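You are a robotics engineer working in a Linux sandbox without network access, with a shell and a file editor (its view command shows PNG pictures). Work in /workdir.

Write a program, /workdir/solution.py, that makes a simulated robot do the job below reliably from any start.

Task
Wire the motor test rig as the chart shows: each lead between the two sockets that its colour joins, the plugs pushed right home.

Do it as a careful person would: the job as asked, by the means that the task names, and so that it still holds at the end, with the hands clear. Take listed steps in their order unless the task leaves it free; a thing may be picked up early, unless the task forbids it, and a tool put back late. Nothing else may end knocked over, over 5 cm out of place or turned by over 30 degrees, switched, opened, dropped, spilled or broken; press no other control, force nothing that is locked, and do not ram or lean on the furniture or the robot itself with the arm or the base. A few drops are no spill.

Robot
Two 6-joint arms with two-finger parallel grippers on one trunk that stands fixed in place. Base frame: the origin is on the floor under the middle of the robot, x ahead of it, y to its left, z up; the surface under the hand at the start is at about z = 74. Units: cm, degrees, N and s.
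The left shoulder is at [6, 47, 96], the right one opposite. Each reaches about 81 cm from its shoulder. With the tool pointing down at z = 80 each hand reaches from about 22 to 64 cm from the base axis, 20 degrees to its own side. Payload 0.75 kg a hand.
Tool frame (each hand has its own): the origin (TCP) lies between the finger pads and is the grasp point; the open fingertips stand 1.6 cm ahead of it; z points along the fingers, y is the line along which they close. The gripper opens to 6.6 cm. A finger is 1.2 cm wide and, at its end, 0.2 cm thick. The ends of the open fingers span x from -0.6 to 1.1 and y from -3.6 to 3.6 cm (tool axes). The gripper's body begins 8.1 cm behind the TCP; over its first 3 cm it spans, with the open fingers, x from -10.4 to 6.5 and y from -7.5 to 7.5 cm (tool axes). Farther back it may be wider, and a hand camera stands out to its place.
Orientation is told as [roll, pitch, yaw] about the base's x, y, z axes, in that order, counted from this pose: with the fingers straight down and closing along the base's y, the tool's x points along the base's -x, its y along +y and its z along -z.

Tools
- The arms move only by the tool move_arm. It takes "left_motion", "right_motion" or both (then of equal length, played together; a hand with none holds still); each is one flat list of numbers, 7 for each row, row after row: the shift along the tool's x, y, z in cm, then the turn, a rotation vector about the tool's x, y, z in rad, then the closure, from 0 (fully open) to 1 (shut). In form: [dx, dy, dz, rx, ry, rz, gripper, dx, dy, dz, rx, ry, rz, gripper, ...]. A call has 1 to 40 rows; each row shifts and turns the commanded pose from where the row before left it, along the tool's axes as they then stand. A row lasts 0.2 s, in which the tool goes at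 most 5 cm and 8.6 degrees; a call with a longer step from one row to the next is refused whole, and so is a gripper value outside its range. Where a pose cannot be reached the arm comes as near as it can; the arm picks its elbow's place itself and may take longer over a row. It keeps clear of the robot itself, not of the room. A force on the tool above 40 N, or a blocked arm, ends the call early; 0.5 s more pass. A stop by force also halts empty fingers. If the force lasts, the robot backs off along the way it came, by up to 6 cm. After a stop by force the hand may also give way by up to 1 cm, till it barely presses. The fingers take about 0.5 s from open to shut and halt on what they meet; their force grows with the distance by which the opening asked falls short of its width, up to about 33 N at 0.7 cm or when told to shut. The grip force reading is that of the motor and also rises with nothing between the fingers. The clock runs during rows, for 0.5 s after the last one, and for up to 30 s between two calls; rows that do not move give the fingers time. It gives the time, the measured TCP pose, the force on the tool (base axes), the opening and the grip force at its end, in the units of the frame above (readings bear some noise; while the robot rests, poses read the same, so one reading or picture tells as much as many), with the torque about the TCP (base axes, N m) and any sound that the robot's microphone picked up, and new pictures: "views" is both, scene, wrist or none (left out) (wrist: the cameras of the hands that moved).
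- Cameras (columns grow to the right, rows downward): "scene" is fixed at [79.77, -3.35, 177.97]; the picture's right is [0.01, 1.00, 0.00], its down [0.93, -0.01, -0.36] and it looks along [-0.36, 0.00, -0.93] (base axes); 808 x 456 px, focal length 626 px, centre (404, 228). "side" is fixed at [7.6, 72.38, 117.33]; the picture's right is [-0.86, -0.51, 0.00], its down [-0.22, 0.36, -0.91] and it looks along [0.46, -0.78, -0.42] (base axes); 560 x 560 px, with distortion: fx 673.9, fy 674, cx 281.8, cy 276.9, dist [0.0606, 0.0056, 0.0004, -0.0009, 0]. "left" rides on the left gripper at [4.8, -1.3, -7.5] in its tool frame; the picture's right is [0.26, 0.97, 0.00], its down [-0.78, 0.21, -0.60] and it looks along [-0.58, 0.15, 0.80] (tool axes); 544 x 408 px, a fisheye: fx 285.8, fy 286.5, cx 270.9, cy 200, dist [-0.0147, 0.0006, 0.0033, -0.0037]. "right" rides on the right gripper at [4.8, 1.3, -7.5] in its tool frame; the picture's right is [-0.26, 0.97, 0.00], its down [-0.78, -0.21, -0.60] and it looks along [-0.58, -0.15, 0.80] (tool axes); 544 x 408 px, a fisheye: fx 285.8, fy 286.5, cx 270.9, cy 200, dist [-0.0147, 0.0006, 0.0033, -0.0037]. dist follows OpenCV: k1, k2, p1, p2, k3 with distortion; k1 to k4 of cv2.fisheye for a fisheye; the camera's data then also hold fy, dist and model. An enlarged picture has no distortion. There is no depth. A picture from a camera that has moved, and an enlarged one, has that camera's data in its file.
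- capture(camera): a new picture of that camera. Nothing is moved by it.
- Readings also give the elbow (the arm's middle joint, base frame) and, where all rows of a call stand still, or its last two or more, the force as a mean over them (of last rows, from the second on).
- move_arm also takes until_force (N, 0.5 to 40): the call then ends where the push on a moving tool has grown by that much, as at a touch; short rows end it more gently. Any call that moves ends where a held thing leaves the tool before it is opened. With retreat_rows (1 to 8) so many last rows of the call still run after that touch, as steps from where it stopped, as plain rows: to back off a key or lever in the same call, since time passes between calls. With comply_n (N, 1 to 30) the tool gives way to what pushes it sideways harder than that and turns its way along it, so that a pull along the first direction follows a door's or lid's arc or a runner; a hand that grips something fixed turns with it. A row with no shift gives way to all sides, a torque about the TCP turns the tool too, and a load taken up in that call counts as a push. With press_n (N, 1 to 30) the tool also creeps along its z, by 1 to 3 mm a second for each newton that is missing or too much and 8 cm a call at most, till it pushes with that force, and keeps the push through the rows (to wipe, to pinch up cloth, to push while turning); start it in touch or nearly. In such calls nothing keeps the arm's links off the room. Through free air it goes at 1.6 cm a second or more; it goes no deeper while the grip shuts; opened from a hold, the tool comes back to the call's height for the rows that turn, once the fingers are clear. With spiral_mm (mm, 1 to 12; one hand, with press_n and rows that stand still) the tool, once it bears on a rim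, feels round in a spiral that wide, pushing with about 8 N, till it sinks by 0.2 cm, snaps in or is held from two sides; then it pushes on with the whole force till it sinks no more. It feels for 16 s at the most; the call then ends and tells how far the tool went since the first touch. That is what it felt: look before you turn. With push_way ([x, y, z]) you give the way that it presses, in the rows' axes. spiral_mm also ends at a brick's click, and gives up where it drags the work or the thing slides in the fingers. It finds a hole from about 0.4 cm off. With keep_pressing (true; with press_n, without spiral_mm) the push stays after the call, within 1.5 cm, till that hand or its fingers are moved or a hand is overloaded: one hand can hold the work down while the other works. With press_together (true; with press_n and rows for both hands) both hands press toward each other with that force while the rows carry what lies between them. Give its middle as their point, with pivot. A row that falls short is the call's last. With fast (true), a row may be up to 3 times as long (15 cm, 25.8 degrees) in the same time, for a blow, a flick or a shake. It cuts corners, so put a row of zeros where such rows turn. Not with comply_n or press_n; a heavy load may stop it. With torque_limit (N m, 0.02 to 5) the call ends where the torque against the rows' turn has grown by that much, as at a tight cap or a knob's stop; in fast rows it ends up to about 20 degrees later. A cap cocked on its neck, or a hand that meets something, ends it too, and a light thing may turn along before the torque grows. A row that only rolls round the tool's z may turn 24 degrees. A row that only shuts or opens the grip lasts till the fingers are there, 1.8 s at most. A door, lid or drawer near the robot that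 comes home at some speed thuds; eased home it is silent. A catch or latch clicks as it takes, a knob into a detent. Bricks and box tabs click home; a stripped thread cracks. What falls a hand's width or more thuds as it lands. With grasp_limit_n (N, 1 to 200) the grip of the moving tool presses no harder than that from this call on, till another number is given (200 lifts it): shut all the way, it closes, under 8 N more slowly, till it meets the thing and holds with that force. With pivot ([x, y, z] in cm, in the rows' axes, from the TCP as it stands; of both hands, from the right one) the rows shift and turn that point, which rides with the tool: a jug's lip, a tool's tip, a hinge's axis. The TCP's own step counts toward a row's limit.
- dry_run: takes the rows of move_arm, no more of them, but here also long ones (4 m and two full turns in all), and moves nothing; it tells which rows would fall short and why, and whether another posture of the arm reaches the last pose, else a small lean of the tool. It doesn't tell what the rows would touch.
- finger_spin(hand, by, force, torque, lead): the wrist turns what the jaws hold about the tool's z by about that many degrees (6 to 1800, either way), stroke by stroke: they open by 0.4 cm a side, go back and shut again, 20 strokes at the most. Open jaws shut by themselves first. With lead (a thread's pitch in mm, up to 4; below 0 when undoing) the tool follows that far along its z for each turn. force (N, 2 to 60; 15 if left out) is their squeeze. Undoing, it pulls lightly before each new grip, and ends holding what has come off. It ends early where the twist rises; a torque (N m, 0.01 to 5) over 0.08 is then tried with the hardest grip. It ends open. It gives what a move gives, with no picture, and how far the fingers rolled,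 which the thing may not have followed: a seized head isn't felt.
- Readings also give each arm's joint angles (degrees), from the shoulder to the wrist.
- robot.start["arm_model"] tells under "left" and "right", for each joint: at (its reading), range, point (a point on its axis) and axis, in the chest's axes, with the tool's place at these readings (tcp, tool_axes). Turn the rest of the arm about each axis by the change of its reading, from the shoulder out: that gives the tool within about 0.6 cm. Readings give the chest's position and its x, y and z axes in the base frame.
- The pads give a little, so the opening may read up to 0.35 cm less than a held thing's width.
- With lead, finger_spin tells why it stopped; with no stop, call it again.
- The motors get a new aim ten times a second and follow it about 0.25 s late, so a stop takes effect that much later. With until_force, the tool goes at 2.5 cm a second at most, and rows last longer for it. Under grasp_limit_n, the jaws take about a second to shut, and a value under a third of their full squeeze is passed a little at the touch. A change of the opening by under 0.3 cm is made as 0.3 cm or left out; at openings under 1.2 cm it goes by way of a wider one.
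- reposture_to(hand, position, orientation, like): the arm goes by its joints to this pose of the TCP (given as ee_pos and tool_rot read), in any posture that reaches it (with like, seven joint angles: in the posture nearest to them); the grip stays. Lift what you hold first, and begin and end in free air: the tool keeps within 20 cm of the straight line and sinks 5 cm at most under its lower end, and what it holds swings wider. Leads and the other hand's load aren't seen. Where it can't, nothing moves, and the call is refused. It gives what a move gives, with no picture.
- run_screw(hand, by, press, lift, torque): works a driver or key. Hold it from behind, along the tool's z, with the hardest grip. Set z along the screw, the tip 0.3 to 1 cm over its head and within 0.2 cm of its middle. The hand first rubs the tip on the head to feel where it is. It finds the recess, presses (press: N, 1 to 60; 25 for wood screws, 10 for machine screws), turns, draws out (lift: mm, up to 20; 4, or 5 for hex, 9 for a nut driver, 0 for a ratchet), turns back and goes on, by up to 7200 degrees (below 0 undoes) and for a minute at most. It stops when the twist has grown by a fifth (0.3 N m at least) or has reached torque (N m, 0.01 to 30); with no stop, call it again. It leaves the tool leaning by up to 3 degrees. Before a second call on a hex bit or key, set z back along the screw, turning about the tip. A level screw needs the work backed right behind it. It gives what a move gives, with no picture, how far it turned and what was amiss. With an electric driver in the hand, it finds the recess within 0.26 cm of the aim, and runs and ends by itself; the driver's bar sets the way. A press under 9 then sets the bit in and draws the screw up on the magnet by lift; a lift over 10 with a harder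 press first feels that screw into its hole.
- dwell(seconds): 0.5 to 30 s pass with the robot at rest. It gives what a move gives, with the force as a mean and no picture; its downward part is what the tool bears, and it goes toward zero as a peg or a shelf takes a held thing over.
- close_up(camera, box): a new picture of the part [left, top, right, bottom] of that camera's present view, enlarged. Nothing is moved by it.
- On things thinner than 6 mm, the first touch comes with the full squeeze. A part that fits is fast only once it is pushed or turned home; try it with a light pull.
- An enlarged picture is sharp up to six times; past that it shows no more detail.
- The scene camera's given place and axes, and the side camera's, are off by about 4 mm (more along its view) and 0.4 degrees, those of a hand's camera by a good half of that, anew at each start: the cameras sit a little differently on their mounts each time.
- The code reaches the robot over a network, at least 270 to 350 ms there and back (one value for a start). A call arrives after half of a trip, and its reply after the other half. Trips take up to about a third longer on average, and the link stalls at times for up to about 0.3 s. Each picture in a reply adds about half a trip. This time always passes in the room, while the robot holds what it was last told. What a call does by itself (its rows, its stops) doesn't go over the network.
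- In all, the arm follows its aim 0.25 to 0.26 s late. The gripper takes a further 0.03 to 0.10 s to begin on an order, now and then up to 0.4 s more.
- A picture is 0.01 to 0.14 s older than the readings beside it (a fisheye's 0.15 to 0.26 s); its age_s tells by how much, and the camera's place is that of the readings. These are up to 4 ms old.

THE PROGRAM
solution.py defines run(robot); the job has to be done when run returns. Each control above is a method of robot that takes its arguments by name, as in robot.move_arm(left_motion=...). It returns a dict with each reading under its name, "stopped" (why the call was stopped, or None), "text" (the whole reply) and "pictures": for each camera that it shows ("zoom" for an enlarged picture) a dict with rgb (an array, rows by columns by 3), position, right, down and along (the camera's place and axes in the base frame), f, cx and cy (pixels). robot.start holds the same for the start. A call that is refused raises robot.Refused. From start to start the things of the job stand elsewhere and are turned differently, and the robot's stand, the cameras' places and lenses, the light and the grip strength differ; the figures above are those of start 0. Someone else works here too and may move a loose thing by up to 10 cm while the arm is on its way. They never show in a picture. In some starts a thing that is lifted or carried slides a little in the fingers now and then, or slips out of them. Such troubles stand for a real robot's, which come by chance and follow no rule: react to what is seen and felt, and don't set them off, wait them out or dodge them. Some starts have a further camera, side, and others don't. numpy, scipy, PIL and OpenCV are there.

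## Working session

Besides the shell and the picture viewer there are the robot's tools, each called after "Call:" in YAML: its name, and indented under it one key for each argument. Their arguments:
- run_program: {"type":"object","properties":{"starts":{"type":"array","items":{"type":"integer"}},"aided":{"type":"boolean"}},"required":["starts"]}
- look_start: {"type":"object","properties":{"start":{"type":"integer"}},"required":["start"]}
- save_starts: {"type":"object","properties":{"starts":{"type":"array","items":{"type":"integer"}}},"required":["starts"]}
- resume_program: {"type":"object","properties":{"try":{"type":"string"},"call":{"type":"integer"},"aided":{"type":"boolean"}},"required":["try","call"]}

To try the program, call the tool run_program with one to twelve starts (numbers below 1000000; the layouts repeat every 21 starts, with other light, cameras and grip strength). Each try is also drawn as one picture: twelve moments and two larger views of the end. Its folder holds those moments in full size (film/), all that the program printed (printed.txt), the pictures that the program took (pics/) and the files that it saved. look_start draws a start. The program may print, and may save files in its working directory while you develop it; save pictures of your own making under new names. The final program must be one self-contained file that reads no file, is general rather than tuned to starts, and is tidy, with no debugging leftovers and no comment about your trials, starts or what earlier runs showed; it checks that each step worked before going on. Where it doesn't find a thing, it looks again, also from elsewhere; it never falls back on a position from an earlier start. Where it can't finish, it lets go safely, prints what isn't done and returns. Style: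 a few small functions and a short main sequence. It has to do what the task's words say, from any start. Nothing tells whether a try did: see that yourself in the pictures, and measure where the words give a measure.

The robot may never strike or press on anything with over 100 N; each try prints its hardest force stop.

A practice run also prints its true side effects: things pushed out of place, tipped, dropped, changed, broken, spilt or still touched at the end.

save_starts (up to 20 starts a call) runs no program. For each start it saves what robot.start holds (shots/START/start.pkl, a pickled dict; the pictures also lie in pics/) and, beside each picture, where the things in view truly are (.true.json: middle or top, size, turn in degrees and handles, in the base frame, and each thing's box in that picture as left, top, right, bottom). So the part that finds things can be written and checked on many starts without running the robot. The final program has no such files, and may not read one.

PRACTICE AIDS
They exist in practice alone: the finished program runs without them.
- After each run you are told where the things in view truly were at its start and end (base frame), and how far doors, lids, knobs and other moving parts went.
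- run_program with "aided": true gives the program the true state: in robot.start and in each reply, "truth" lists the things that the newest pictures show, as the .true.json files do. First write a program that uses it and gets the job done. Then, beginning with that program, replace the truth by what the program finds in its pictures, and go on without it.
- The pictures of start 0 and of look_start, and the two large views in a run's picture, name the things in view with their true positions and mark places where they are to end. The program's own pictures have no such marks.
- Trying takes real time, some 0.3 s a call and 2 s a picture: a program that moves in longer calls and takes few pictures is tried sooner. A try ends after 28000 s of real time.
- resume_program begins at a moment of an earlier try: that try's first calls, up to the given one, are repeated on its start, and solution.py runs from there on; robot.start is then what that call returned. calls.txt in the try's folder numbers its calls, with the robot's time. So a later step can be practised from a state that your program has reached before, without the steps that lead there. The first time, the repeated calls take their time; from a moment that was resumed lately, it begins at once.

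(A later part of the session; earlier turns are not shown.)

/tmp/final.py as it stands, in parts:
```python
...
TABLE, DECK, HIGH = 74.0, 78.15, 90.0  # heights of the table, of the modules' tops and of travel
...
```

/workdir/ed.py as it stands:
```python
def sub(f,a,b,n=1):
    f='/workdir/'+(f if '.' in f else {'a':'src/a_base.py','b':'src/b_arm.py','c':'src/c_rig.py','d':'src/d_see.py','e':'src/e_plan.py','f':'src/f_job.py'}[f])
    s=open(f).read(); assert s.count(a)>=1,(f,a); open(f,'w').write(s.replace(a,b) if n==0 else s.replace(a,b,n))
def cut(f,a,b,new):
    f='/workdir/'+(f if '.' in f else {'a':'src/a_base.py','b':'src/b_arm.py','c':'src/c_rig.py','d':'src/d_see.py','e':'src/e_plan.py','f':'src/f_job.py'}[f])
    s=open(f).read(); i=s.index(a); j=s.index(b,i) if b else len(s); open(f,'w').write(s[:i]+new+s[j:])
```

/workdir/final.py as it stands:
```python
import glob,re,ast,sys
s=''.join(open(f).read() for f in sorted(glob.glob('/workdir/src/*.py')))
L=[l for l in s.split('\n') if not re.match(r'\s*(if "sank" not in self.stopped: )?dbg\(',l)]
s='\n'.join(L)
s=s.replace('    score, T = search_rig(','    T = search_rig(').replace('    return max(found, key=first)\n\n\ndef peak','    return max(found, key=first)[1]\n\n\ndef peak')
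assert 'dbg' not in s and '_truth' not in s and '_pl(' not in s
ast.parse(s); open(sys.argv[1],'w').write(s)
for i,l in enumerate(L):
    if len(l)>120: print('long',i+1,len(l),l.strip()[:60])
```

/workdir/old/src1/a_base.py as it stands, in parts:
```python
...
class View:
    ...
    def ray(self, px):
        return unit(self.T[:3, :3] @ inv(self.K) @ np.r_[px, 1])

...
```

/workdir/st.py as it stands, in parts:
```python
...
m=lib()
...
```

```bash
cd /workdir && cat src/f_*.py
```

```text
# ---------------------------------------------------------------- finding plugs

# How far a plug may be from where it is expected: reaches for search_plug, and spreads for fit_plug.
ANYHOW, CLOSE = np.array([3.5, 3.5, 2, 180, 45]), np.array([1.5, 1.5, .01, 35, .1])
LOOSE, LYING = np.array([15, 8, 15, .3, .3, .3]), np.array([15, 2, 10, .1, .4, .4])
FAINT, CLEAR = 1, 1.25  # how clearly a plug has to show to be tried for want of a better one, and at once
IN_HAND, UPRIGHT = np.array([2, 7, 1.5, .25, .1, .6]), np.array([2, 2, 5, .15, .15, .4])


def overlook(rig):
    """Parks both hands and maps the table with their cameras."""
    views = []
    for arm in rig.arms:
        arm.park()
    for arm in rig.arms:
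        views += [arm.look(box) for box in HALVES]
        x, y = grid(1, (28, 60, -45, 45))
        table = np.dstack([x, y, 0 * x + TABLE])
        arm.table_colour = np.median(np.vstack([
            view.sample(view.rgb, table)[view.sample(np.float32(~hidden(view, .3) & ~rig.covers(view)[0]), table) > .99]
            for view in views[-2:]]), 0)
    return Map(rig, views, (21, 68, rig.T[1, 3] - 45, rig.T[1, 3] + 55))


def read_chart(rig):
    for across, arm in itertools.product((0, -9, 9), rig.arms):
        wiring = wiring_in(arm.look_at(apply(rig.T, (24, across, 7)), -20 * arm.sign, 62, 38, (100, 0, 444, 240)), rig)
        arm.park()
        if wiring:
            return wiring
    raise Setback("the chart couldn't be read")


def call_up(rig, arm):
    """Clears the way for an arm."""
    for other in rig.arms:
        if other is not arm:
            other.park()


def is_loose(rig, point):
    """Whether something at this point can be a loose plug, rather than a part of the rig or of the chart."""
    x, y, _ = apply(inv(rig.T), point)
    return not inside(x, y, CHART, -3) and not any(inside(x, y, box, .4) for box, _ in rig.blocks()[1])


def inspect(rig, colour, point):
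    """How clearly three pictures show a loose plug near a point, and its pose; its cord may have raised it."""
    point, views = np.r_[point[:2], rig.ground(point) + 1.5], []
    over = max((pose(leaning(heading, lean), (*point[:2], HIGH + 1)) @ pose(p=(back + lean / 4, 0, 0))
                for heading in (-45, 0, 45) for lean in (0, 15, 30) for back in (3, 7)),
               key=lambda T: min(max(arm.ease(T) for arm in rig.arms), 12))
    arm = max(rig.arms, key=lambda arm: arm.ease(over) + 5 * (arm.tool[2, 3] < HIGH))
    call_up(rig, arm)
    arm.open_to(6.6)
    for shift in ((2, 5, 0), (2, -5, 0), (-5, 0, 0)):
        arm.travel(over @ pose(p=shift), 2)
        views.append(arm.zoom_on(point, 12))
    score, plug = search_plug(views, colour, plug_at(point, 0, 30), ANYHOW)
    shares, poses = zip(*(fit_plug(view, colour, plug, LOOSE) for view in views))
    dbg("inspect", score, np.array(shares), apply(plug, GRIPPED), bearings(plug[:3, 2]), _truth(apply(plug, GRIPPED) - 2 * UP))
    fits = [(view, T) for view, T, share in zip(views, poses, shares) if share > .35]
    point, axis = triangulate(*zip(*fits)) if len(fits) > 1 else (apply(plug, GRIPPED), plug[:3, 2])
    clarity = max(sum(sorted(shares)[1:]), 2 * (score > (.6 if len(fits) > 1 else .85))) * is_loose(rig, point)
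    heading, pitch = bearings(axis)
    dbg("  crossed", clarity, point, heading, pitch)
    pitch *= pitch > 8 or point[2] > TABLE + .8
    return clarity, plug_at((*point[:2], max(point[2], TABLE + .5)), heading, pitch)


def loose_plug(rig, scene, colour):
    """The pose of a plug that isn't home yet; of two, that nearer to the rig, where the other would drag it."""
    found = [(score, apply(plug, GRIPPED)) for score, plug in scene.plugs(colour)]
    dbg("plugs", colour, *[f"{s:.2f}{np.round(p, 1)}" for s, p in found[:3]])
    count = 2 - list(rig.plugged.values()).count(colour)
    likely = [point for score, point in found[:count] if score > min(found[0][0] - .25, .6)]
    others, doubtful = [T[:3, 3] for T in rig.mishaps[-1:]] + [point for _, point in found[len(likely):]], []
    for point in sorted(likely, key=lambda point: rig.edge_near(point)[0]) + others:
        clarity, plug = inspect(rig, colour, point)
        if clarity > CLEAR:
            return plug
        if clarity > FAINT:
            doubtful.append((clarity - .1 * rig.failures_near(apply(plug, GRIPPED)), plug))
    if not doubtful:
        raise Setback("no plug is in sight")
    return max(doubtful, key=first)[1]


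def find_near(arm, colour, plug):
    """The pose of a plug that is expected just ahead of the open fingers."""
    view = arm.look(NEAR)
    score, T = search_plug([view], colour, plug, CLOSE)
    share, T = fit_plug(view, colour, T, LYING)
    dbg("near", score, share, T[:3, 3], (inv(plug) @ T)[:3, 3], np.degrees(rotvec(inv(plug) @ T)))
    if share < .35 and score < .8:
        raise Setback("the plug isn't where it seemed to be")
    return plug_at(apply(T, GRIPPED), bearings(T[:3, 2])[0], bearings(plug[:3, 2])[1])


def find_held(arm, colour):
    """Notes the pose of the plug in the hand; tells whether it showed well enough for that."""
    if arm.width < .85:
        raise Setback("the plug slipped out")
    share, plug = fit_plug(arm.look(HELD), colour, arm.plug, IN_HAND, (0, 15, 30))
    dbg("held", share, arm.width, (inv(arm.tool @ hold()) @ plug)[:3, 3], np.degrees(rotvec(inv(arm.tool @ hold()) @ plug)), _truth(plug[:3, 3] - 2 * UP))
    if share > .5:
        arm.held = inv(arm.tool) @ plug
    return share > .5


def is_home(rig, arm, colour, name, least):
    """Whether the plug that stands in a socket, between the open fingers, shows no gap under it; and at least
    so much of its outline."""
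    view, home = arm.look(HELD), rig.entered[name][1]
    share, plug = fit_plug(view, colour, shifted(home, .2 * UP), UPRIGHT)
    ray, off = plug[:3, 3] - view.T[:3, 3], plug[:3, 3] - home[:3, 3]
    gap = off[2] - ray[2] * (off[:2] @ ray[:2]) / (ray[:2] @ ray[:2]) / 2
    shown, way = way_to_socket(rig, view, name, plug[:3, 3])
    dbg("gap", name.replace(" ", "_"), colour, share, shown, home[:3, 3], off, home[:3, :3].T @ way, gap, _truth(home[:3, 3]))
    return share > least and (gap < .22 and way @ home[:3, 0] < .17 if shown > .27 else gap < .13)


# ---------------------------------------------------------------- getting hold of a plug

def pick(rig, arm, colour, plug, deeper):
    """Closes the fingers on a plug; with their tips down on the ground, if that is at most so much deeper."""
    arm.open_to(AJAR + .8)
    arm.travel(backed(plug @ inv(arm.held), 4))
    arm.settle(shifted(plug @ inv(arm.held), 1.5 * UP), .3, PINCH)
    plug = find_near(arm, colour, plug)
    tool = plug @ inv(arm.held)
    tips = apply(tool, np.vstack(jaws(AJAR, [FINGERTIP])))
    arm.open_to(AJAR)
    arm.settle(shifted(tool, .5 * UP), .2, PINCH)
    if min(tips[:, 2] - rig.ground(tips)) < deeper:
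        arm.press_down()
    else:
        arm.settle(backed(tool, -.25), .2, PINCH)
    arm.open_to(0, 4)
    arm.relax()
    dbg("grip", arm.width, (inv(plug) @ arm.plug)[:3, 3], _truth(plug[:3, 3] - 2 * UP))


def put_tips(arm, tool):
    """Sets the tips of the shut fingers down, from a pose just over the ground."""
    arm.open_to(0)
    arm.travel(backed(tool, 3))
    arm.settle(tool, .2, PINCH)
    arm.press_down(2)


def rake(rig, arm, plug, spot):
    """Drags a plug toward a spot with the fingertips."""
    point, way = apply(plug, GRIPPED), unit((spot - plug)[:3, 3])
    put_tips(arm, on_tips((plug @ inv(arm.held))[:3, :3], point - .6 * way + UP))
    arm.drag(shifted(arm.aim, 5 * way), 2)
    dbg("raked", apply(arm.tool, (.4, 0, 1.6)) - point, _truth(point - 2 * UP))
    arm.aim = arm.reading
    arm.nudge(5 * UP)


def set_down(rig, arm, spot):
    """Lowers the held plug onto a spot; gives the pose in which it lies."""
    rig.tried.append(spot @ inv(arm.held))
    rig.laid.append((apply(spot, GRIPPED), bearings(spot[:3, 2])[0]))
    arm.travel(shifted(rig.tried[-1], 3 * UP))
    arm.settle(shifted(rig.tried[-1], UP), .5, PINCH)
    arm.press_down()
    arm.relax()
    return plug_at((*apply(arm.plug, GRIPPED)[:2], spot[2, 3]), bearings(arm.plug[:3, 2])[0])


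def turn_grip(arm, plug):
    """Turns the hand about a plug that has been set down, into the default hold, with the lightest of grips."""
    arm.squeeze(3)
    arm.held = hold()
    arm.head_for(shifted(plug @ inv(arm.held), .3 * UP))
    arm.press_down()
    dbg("turned", arm.width, (inv(plug) @ arm.plug)[:3, 3], np.degrees(rotvec(inv(plug) @ arm.plug)), _truth(plug[:3, 3] - 2 * UP))
    arm.regrip()
    dbg("regrip", arm.width, _truth(plug[:3, 3] - 2 * UP))
    arm.relax()


def let_go(arm):
    arm.open_to(AJAR + .3, 2)
    arm.draw_back(5)


def fetch(rig, scene, colour, name):
    """Gets a plug into the default hold, by way of spots on the table where need be; gives the arm that has it."""
    plug = loose_plug(rig, scene, colour)
    for _ in range(3):
        move, arm, held, spot = next_move(rig, scene, colour, name, plug)
        dbg("MOVE", name, arm.side, _pl(plug), Rotation.from_matrix(held[:3, :3].T).as_euler("ZXY", True).round(), round(merit(rig, arm, plug @ inv(held)), 2), _pl(spot), move)
        call_up(rig, arm)
        arm.held, rig.tried, keeps = held, [plug @ inv(held)], move in ("take", "turn")
        if move == "rake":
            rig.mishaps += rig.tried
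            rake(rig, arm, plug, spot)
        else:
            pick(rig, arm, colour, plug, .5 if keeps else 1.5)
            if not (.9 if keeps else .1) < arm.width < 1.3:
                raise Setback("the fingers didn't close on the plug alone")
            if move != "take":
                spot = set_down(rig, arm, spot)
            if move == "turn":
                turn_grip(arm, spot)
            if keeps:
                return arm
            let_go(arm)
        rig.tried = []
        clarity, plug = inspect(rig, colour, apply(spot, GRIPPED))
        if clarity < CLEAR:
            break
    raise Setback("the plug didn't stay where it was put")


# ---------------------------------------------------------------- plugging in

def uncover(rig, scene, colour, name):
    """Brushes cords off a socket, where they would be caught under the plug; gives the scene after that."""
    socket, tried = rig.socket(name), []
    for _ in range(3):
        cord = scene.cords({"yellow", "green", "blue"} - {colour}, socket)  # red and black don't stand out from the rig
        gaps = norm(cord[:, :2], axis=1)
        dbg("cord", name, len(gaps) and gaps.min(), len(gaps) and cord[gaps < gaps.min() + .3].mean(0))
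        in_the_way = (gaps < (1.8 if rig.snags[name] else 1.2)).sum() > 2
        plan = in_the_way and way_to_brush(rig, socket, cord[gaps < 1.8], tried)
        if not plan:
            break
        arm, start, stroke = plan
        put_tips(arm, shifted(start, .6 * UP))
        arm.relax()
        arm.play(arm.line(shifted(arm.aim, stroke + .2 * UP), .5))
        dbg("brushed", arm.side, start[:3, 3] - socket, stroke, arm.tool[:3, 3] - start[:3, 3])
        arm.aim = arm.reading
        arm.nudge(6 * UP - .5 * unit(stroke))
        scene, tried = overlook(rig), [*tried, stroke]
    return scene


def depth(arm, home):
    return home[2, 3] - apply(arm.plug, TIP)[2]


def over(arm, home, shift):
    """The tool's pose in which the held plug's tip is just over the rig, so far from its socket.

    Pressed down, it will stray outward; so it is held a little inward."""
    inward = unit((arm.shoulder - home[:3, 3]) * (1, 1, 0))
    return shifted(home, shift + .12 * inward + .3 * UP) @ pose(p=-TIP) @ inv(arm.held)


def hover(arm, tool, within):
    """Comes to a pose from above, as it will go on. To make up for a badly turned plug, the hand would lie too low."""
    if not 28 < np.degrees(np.arccos(-tool[2, 2])) < 65:
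        raise Setback("the plug has turned in the fingers")
    arm.head_for(shifted(tool, 1.2 * UP), 1)
    arm.settle(tool, within, apply(arm.held, TIP))


def shove(arm, forces, enough=lambda: False):
    """Pushes ever harder on a plug in its socket, rocking it, till that is enough."""
    for step, force in enumerate(forces):
        if enough():
            break
        arm.bear(rot("Z", 135 * step) @ (5 * (step > 2), 0, force))
        dbg("  bear", force, apply(arm.plug, TIP), arm.force, arm.snapped, _truth(arm.plug[:3, 3] - UP))
    arm.relax()


def come_aside(rig, arm, name, home):
    """Lowers the plug off to one side of its socket. From there its body will push away a cord that crosses over."""
    sides = [over(arm, home, rot("Z", angle + 110 * rig.snags[name]) @ (3, 0, 1.2)) for angle in range(0, 360, 20)]
    side = max(sides, key=lambda tool: min(merit(rig, arm, tool), ROOMY))
    dbg("side", (side @ arm.held)[:3, 3] - home[:3, 3], merit(rig, arm, side))
    arm.head_for(shifted(side, 7 * UP), 1)
    hover(arm, side, .4)


def touch_down(rig, arm, colour, name, home):
    """Sets the pin down beside the socket, where the picture shows how far off it is. Gives the plug's pose
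    at home as the arm reads it, and the doubt about that in mm."""
    shifts = [rot("Z", angle) @ (.7, 0, 0) for angle in range(0, 360, 30)]
    besides = [over(arm, home, shift) for shift in shifts if rig.ground(home[:3, 3] + 3 * shift) == DECK]
    hover(arm, max(besides, key=lambda tool: merit(rig, arm, shifted(tool, -.85 * UP))), .25)
    arm.press_down()
    find_held(arm, colour)
    tip = apply(arm.plug, TIP)
    shown, way = way_to_socket(rig, arm.view, name, tip)
    dbg("way", shown, home[:3, :3].T @ way, home[:3, :3].T @ (tip + way - rig.socket(name)), _truth(tip))
    arm.relax()
    arm.nudge(2 * UP)
    if abs(tip[2] - DECK) > .35:
        return home, 6
    return (pose(home[:3, :3], tip + way), 3) if shown > .3 else (shifted(home, (tip[2] - DECK) * UP), 6)


def ease_in(arm, home):
    """Pushes the pin on into its socket. Where it wedges in the mouth, the plug is tilted to and fro about its tip."""
    tip = arm.held @ pose(p=TIP)
    side = np.sign((apply(arm.plug, TIP) - home[:3, 3]) @ home[:3, 0])
    for turn in (10 * side, -18 * side, 0):
        shove(arm, (14, 20), lambda: arm.snapped or not .45 < depth(arm, home) < 1.7)
        if not (turn and .45 < depth(arm, home) < .8):
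            break
        arm.drag(arm.aim @ tip @ pose(rot("Y", turn)) @ inv(tip), 5)
        dbg("tilted", turn, apply(arm.plug, TIP) - home[:3, 3], arm.force, _truth(home[:3, 3]))


def enter(rig, arm, colour, name, home, doubt):
    """Lets the pin feel its way into the socket; tells whether it is in, else lifts it off again."""
    hover(arm, over(arm, home, 0), .1)
    arm.snapped = False
    rig.snapped.discard(name)
    arm.press_down(6, spiral_mm=doubt)
    dbg("spiral", apply(arm.plug, TIP) - home[:3, 3], arm.force, _truth(home[:3, 3]))
    ease_in(arm, home)
    if depth(arm, home) < .45:
        arm.nudge(4 * UP)
        return False
    sure = norm((apply(arm.plug, TIP) - home[:3, 3])[:2]) < .35 or (find_held(arm, colour) and arm.plug[2, 2] < -.97)
    rig.entered[name] = arm, pose(home[:3, :3], (*apply(arm.plug, (0, 0, 1))[:2], home[2, 3]))
    if sure and depth(arm, home) > .7:
        return True
    arm.nudge(4 * UP)
    del rig.entered[name]
    raise Setback("the pin didn't go in straight")


def insert(rig, arm, colour, name):
    """Carries the plug that has been picked up to its socket and gets the pin in."""
    arm.nudge(5 * UP)
    seen = find_held(arm, colour)
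    seat = best_grasp(rig, [arm], seats(rig, name), [arm.held])[2]
    rig.tried.append(seat @ inv(arm.held))
    dbg("seat", name, merit(rig, arm, rig.tried[-1]), np.degrees(np.arctan2(-seat[1, 0], -seat[0, 0])))
    arm.travel(shifted(rig.tried[-1], 8 * UP), 2)
    for _ in range(3):
        if not (find_held(arm, colour) or seen):
            raise Setback("the plug lies askew in the fingers")
        if rig.snags[name]:
            come_aside(rig, arm, name, seat)
        if enter(rig, arm, colour, name, *touch_down(rig, arm, colour, name, seat)):
            return
    raise Setback("the pin didn't find the socket")


def approach(rig, arm, home):
    """Brings the open fingers up to a plug that stands in its socket."""
    call_up(rig, arm)
    tool = shifted(home, UP) @ inv(hold())
    arm.open_to(AJAR + .8)
    arm.travel(backed(tool, 4))
    arm.settle(backed(tool, 2), .3, PINCH)


def reach_round(arm, home):
    arm.held = hold()
    arm.open_to(AJAR, 3)
    arm.settle(shifted(home, .45 * UP) @ inv(arm.held), .15, PINCH)


def push_home(rig, colour, name):
    """Pushes the plug that stands in a socket right home; one that stops short, as on a cord, is pulled out again.

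    It is taken anew for each push: let go, it rights itself, and tilted it would jam."""
    arm, home = rig.entered[name]
    for pushes in range(4):
        reach_round(arm, home)
        if name in rig.snapped and is_home(rig, arm, colour, name, .45 if pushes < 2 else .25):
            return
        arm.open_to(0, 4)
        dbg("regrasp", 0, arm.width, apply(arm.plug, TIP) - home[:3, 3], _truth(home[:3, 3]))
        if arm.width < .5:
            del rig.entered[name]
        if not .9 < arm.width < 1.3:
            raise Setback("the plug couldn't be taken in its socket")
        if pushes < 3:
            shove(arm, (14, 21, 26, 29, 31, 33)[:4 + 2 * pushes], lambda: arm.snapped or depth(arm, home) > 1.7)
            if arm.snapped:  # it snaps in a little short of home
                rig.snapped.add(name)
                shove(arm, (14, 23))
            arm.snapped = False
    shove(arm, (-10, -16, -21, -25, -28, -28, -28), lambda: depth(arm, home) < -.2)
    dbg("PULLED", depth(arm, home), arm.width, _truth(home[:3, 3]))
    if depth(arm, home) < .3 and arm.width > .85:
        del rig.entered[name]
        rig.snags[name] += 1
    raise Setback("the plug stops short of home")


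def plug_in(rig, scene, colour, name):
    if name in rig.entered:
        arm, home = rig.entered[name]
        dbg("STANDING", name)
        approach(rig, arm, home)
    else:
        arm = fetch(rig, uncover(rig, scene, colour, name), colour, name)
        insert(rig, arm, colour, name)
    push_home(rig, colour, name)
    rig.plugged[name], rig.laid = colour, []
    dbg("DONE", name, _truth(rig.socket(name)))
    let_go(arm)


def push_again(rig, name):
    """Pushes once more on a plug that was home, if a hand has room for that."""
    colour = rig.plugged.pop(name)
    room, arm, seat, _ = best_grasp(rig, rig.arms, seats(rig, name), [hold()])
    rig.plugged[name] = colour
    dbg("AGAIN", name, arm.side, room, _pl(seat), _truth(rig.socket(name)))
    if room > 0:
        with contextlib.suppress(Setback):
            approach(rig, arm, seat)
            reach_round(arm, seat)
            arm.open_to(0, 4)
            dbg("regrasp", 1, arm.width, apply(arm.plug, TIP) - seat[:3, 3], _truth(seat[:3, 3]))
            shove(arm, (14, 20, 24), lambda: arm.width < .9 or depth(arm, seat) > 1.9)
        let_go(arm)


def mend(rig):
    """If a hand has been caught on a cord, it may have drawn plugs out a little."""
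    if any(arm.tugged for arm in rig.arms):
        for name in list(rig.plugged):
            push_again(rig, name)
        for arm in rig.arms:
            arm.tugged = False


def put_aside(rig, scene, colour, arm):
    """Brings the held plug down on the table; tilted, if the hand has no room to lay it flat."""
    places = spots(rig, scene, colour, arm.plug)
    for holds in ([arm.held], [hold()], HOLDS):
        spot, held = best_spot(rig, places, arm, holds, lambda _: 1)
        if spot is not None:
            arm.held = held
            arm.draw_back(5)
            set_down(rig, arm, spot)
            return


def give_up(rig, scene, colour, name):
    """Frees the hands after a setback. A plug is left in its socket or on the table, not in the air or on the rig."""
    for arm in rig.arms:
        if arm.grip == 1:
            arm.relax()
            if name not in rig.entered and arm.width > .2 and apply(arm.tool, PINCH)[2] > TABLE + 3:
                with contextlib.suppress(Setback):
                    put_aside(rig, scene, colour, arm)
            let_go(arm)


# ---------------------------------------------------------------- the job

def retried(step, *arguments):
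    for _ in range(2):
        with contextlib.suppress(Setback):
            return step(*arguments)
    return step(*arguments)


def wire(rig, wiring):
    """Fills the sockets, lead by lead; one that resists is put off."""
    rank = list(SOCKETS).index
    leads = sorted(wiring, key=lambda colour: min(map(rank, wiring[colour])))
    colours = {name: colour for colour in leads for name in sorted(wiring[colour], key=rank)}
    setbacks = dict.fromkeys(colours, 0)
    while True:
        mend(rig)
        scene = retried(overlook, rig)
        for name in list(rig.entered):
            if scene.is_bare(colours[name], name):
                dbg("GONE", name)
                del rig.entered[name]
                rig.plugged.pop(name, None)
        left = [name for name in colours if name not in rig.plugged]
        if not left:
            return
        name = min(left, key=lambda name: (setbacks[name] + rig.snags[name]) // 4)
        if setbacks[name] + rig.snags[name] >= 12:
            raise Setback("no plug is home in " + ", ".join(left))
        try:
            rig.tried = []
            plug_in(rig, scene, colours[name], name)
        except (Setback, ValueError, cv2.error) as setback:  # the last two: a fit has broken down
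            dbg("SETBACK", setback)
            print(f"{name}: {setback}; trying anew.")
            setbacks[name] += 1
            rig.mishaps += rig.tried[-1:]
            give_up(rig, scene, colours[name], name)


def run(robot):
    arms = [Arm(robot, side) for side in ("left", "right")]
    try:
        rig = retried(survey, robot, arms)
        retried(overlook, rig)
        wire(rig, retried(read_chart, rig))
        print("All five leads are plugged in as the chart shows.")
    except Setback as setback:
        print("The wiring isn't finished:", setback)
        for arm in arms:
            with contextlib.suppress(Setback):
                arm.park()
```

```bash
cd /workdir && cat t_gap4.py && timeout 300 python3 t_gap4.py | tail -60; cat t_fake.py | head -60
```

```text
from st import *
import re,glob
R=[]
for run in sorted(glob.glob('runs/03[3-9]_*')+glob.glob('runs/04*')):
    for l in open(run+'/notes.txt'):
        mm=re.match(r'\[(\d+)\] gap (\S+) (\S+) (\S+) (\S+) \[(.*?)\] \[(.*?)\] \[(.*?)\] (\S+) T\[(.*?)\]',l)
        if mm:
            z=float(mm[10].split(',')[2]); hz=float(mm[6].split()[2]); off=np.array(mm[7].split(),float)
            R.append((z,float(mm[5]),float(mm[9]),hz-78.15,off[2],float(mm[8].split()[0]),run[5:],int(mm[1]),mm[2]))
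A=np.array([r[:6] for r in R]); G=A[:,0]<79.35; B=(A[:,0]>79.45)&(A[:,0]<79.55)
print('home z',A[:,3].mean(),A[:,3].std())
for w in (0,.25,.5,.75,1):
    x=A[:,2]+w*A[:,3]; print(w,'good',x[G].mean().round(3),x[G].std().round(3),np.percentile(x[G],[95,99]),'bad',x[B].mean().round(3),x[B].std().round(3),np.sort(x[B])[:6])
H=A[:,1]<=.27
for w in (0,.5):
    x=A[:,2]+w*A[:,3]; print('hidden',w,'good',np.sort(x[G&H])[::-1][:14],'bad',np.sort(x[B&H])[:10])
import collections
print(collections.Counter(r[8] for r,g,h in zip(R,G,H) if g and h))
print([ (r[6],r[7]) for r,g,h in zip(R,G,H) if g and h][::4])
home z 0.03410468319558662 0.07576213359692673
0 good -0.048 0.065 [0.05 0.11] bad 0.214 0.078 [-0.03  0.11  0.12  0.13  0.13  0.14]
0.25 good -0.04 0.062 [0.06 0.12] bad 0.221 0.064 [0.   0.12 0.15 0.16 0.16 0.16]
0.5 good -0.031 0.064 [0.07 0.12] bad 0.228 0.055 [0.03 0.12 0.15 0.17 0.17 0.17]
0.75 good -0.023 0.072 [0.1  0.16] bad 0.234 0.054 [0.07 0.12 0.15 0.17 0.17 0.17]
1 good -0.014 0.083 [0.12 0.19] bad 0.241 0.06 [0.1  0.12 0.14 0.16 0.16 0.17]
hidden 0 good [0.34 0.24 0.11 0.11 0.09 0.08 0.06 0.06 0.05 0.04 0.04 0.04 0.03 0.03] bad [-0.03  0.13  0.15  0.15  0.16  0.18  0.18  0.19  0.19  0.2 ]
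hidden 0.5 good [0.36 0.26 0.22 0.12 0.11 0.1  0.09 0.09 0.07 0.05 0.05 0.04 0.04 0.04] bad [0.03 0.17 0.17 0.17 0.18 0.18 0.19 0.22 0.22 0.23]
Counter({'SUPPLY_-': 17, 'METER_COM': 14, 'MOTOR_-': 13, 'MOTOR_+': 5, 'METER_A': 4, 'SPEED_LOW': 4, 'SPEED_WIPER': 2})
[('034_start1', 98), ('034_start15', 488), ('035_start44', 406), ('035_start48', 631), ('035_start53', 679), ('036_start63', 492), ('036_start72', 457), ('036_start79', 273), ('036_start82', 203), ('037_start86', 524), ('037_start92', 679), ('037_start99', 645), ('038_start105', 496), ('041_start126', 584), ('041_start132', 750)]
from st import *
m.dbg=lambda *a:print(*[np.round(x,2) if isinstance(x,(float,np.ndarray)) else x for x in a]); m._truth=lambda p:''
L=load('runs/029_start9'); i=480
rig=state(L,i); rig.entered={}; rig.snags=dict.fromkeys(m.SOCKETS,1); arm=rig.arms[1]; arm.snapped=arm.tugged=False
class R:
    Refused=KeyError
    def move_arm(s,**k):
        T=s.T
        for r in np.reshape(k['right_motion'],(-1,7)): T=T@m.twist(np.r_[r[3:6],r[:3]])
        if 'press_n' in k: T=m.shifted(T,(-1.3 if 'spiral_mm' in k else -.3)*m.UP); 
        s.T=T
        return dict(right_tool_rot=m.Rotation.from_matrix(T[:3,:3]@m.DOWN).as_euler('xyz',True),right_ee_pos=T[:3,3],right_gripper_width=1.04,right_wrist_force=[0,0,2],text='',stopped=None)
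    def close_up(s,**k): return fill(L[next(s.it)][2])
arm.robot=R(); arm.robot.T=arm.aim=arm.reading; arm.robot.it=iter([480,480,485,500,513,525,536,536,536])
try:
    m.insert(rig,arm,'green','METER COM'); m.push_home(rig,'green','METER COM')
except m.Setback as e: print('SETBACK',e)
print(rig.entered.keys(),rig.snags['METER COM'])
rig.entered['METER COM']=arm,m.pose(m.leaning(10,0),(54.35,-12.06,78.13)); arm.robot.it=iter([500,513,525,536,536])
try: m.push_home(rig,'green','METER COM')
except m.Setback as e: print('SETBACK',e)
print(rig.entered.keys(),rig.snags['METER COM'])

arm.tugged=True; rig.arms=[arm]; rig.plugged={'MOTOR -':'black'}; m._pl=lambda T:''; m.mend(rig); print('mended',arm.tugged)
```

```bash
cd /workdir && python3 - <<'E'
from ed import sub
sub('f','    gap = off[2] - ray[2] * (off[:2] @ ray[:2]) / (ray[:2] @ ray[:2]) / 2\n','    gap = off[2] + (home[2, 3] - DECK - ray[2] * (off[:2] @ ray[:2]) / (ray[:2] @ ray[:2])) / 2\n')
sub('f','(gap < .22 and way @ home[:3, 0] < .17 if shown > .27 else gap < .13)','(gap < .23 and way @ home[:3, 0] < .17 if shown > .27 else gap < .14)')
E
python3 t_fake.py | tail -12; cp -r src old/src_042; python3 final.py solution.py; python3 -m pyflakes solution.py; wc -l solution.py; grep -n "dbg\|_truth\|open(" solution.py; python3 -c "
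import importlib.util
s=importlib.util.spec_from_file_location('s','solution.py'); m=importlib.util.module_from_spec(s); s.loader.exec_module(m); print(m.run)"; grep -n "for attempt in\|attempt" solution.py
```

```text
settle 1 [-0.   -0.08  0.  ] [ 0.02  0.03 -0.09]
regrasp 0 1.04 [ 0.    0.08 -1.1 ] 
  bear -10 [ 55.07 -11.46  78.86] [0 0 2] False 
PULLED -0.73 1.04 
SETBACK the plug stops short of home
dict_keys([]) 2
AGAIN MOTOR - right 1.53  
settle 2 [ 0.08 -0.06 -0.21] [ 0.01 -0.08 -0.02]
settle 3 [ 0.02 -0.02 -0.17] [ 0.   -0.22 -0.05]
regrasp 1 1.04 [-0.04  0.02 -0.93] 
  bear 14 [ 53.81 -27.8   75.87] [0 0 2] False 
mended False
1433 solution.py
<function run at 0x7f1621e758a0>
290:        for attempt in range(9):
293:            if attempt < 2 and norm(rotvec(inv(self.tool) @ goal)) > .015:
432:        self.tried, self.mishaps = [], []  # the tool's poses in the present attempt, and those that have failed
python3.13: No module named pyflakes
```

```bash
cd /workdir && python3 - <<'E'
import dis,builtins,importlib.util,types,ast
s=importlib.util.spec_from_file_location('s','solution.py'); m=importlib.util.module_from_spec(s); s.loader.exec_module(m)
code=compile(open('solution.py').read(),'s','exec')
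used=set()
def walk(c):
    for i in dis.get_instructions(c):
        if i.opname in('LOAD_GLOBAL','LOAD_NAME'):
            used.add(i.argval)
            if not hasattr(m,i.argval) and not hasattr(builtins,i.argval): print('undefined',i.argval,c.co_name)
    stored={i.argval for i in dis.get_instructions(c) if i.opname=='STORE_FAST'}
    loaded=set()
    for i in dis.get_instructions(c):
        if 'LOAD_FAST' in i.opname: loaded|=set(i.argval if isinstance(i.argval,tuple) else [i.argval])
    for n in stored-loaded-{'_'}: print('unused local',n,c.co_name)
    for k in c.co_consts:
        if isinstance(k,types.CodeType): walk(k)
walk(code)
print([n for n in vars(m) if n not in used and not n.startswith('__')])
E
```

```text
['run']
```

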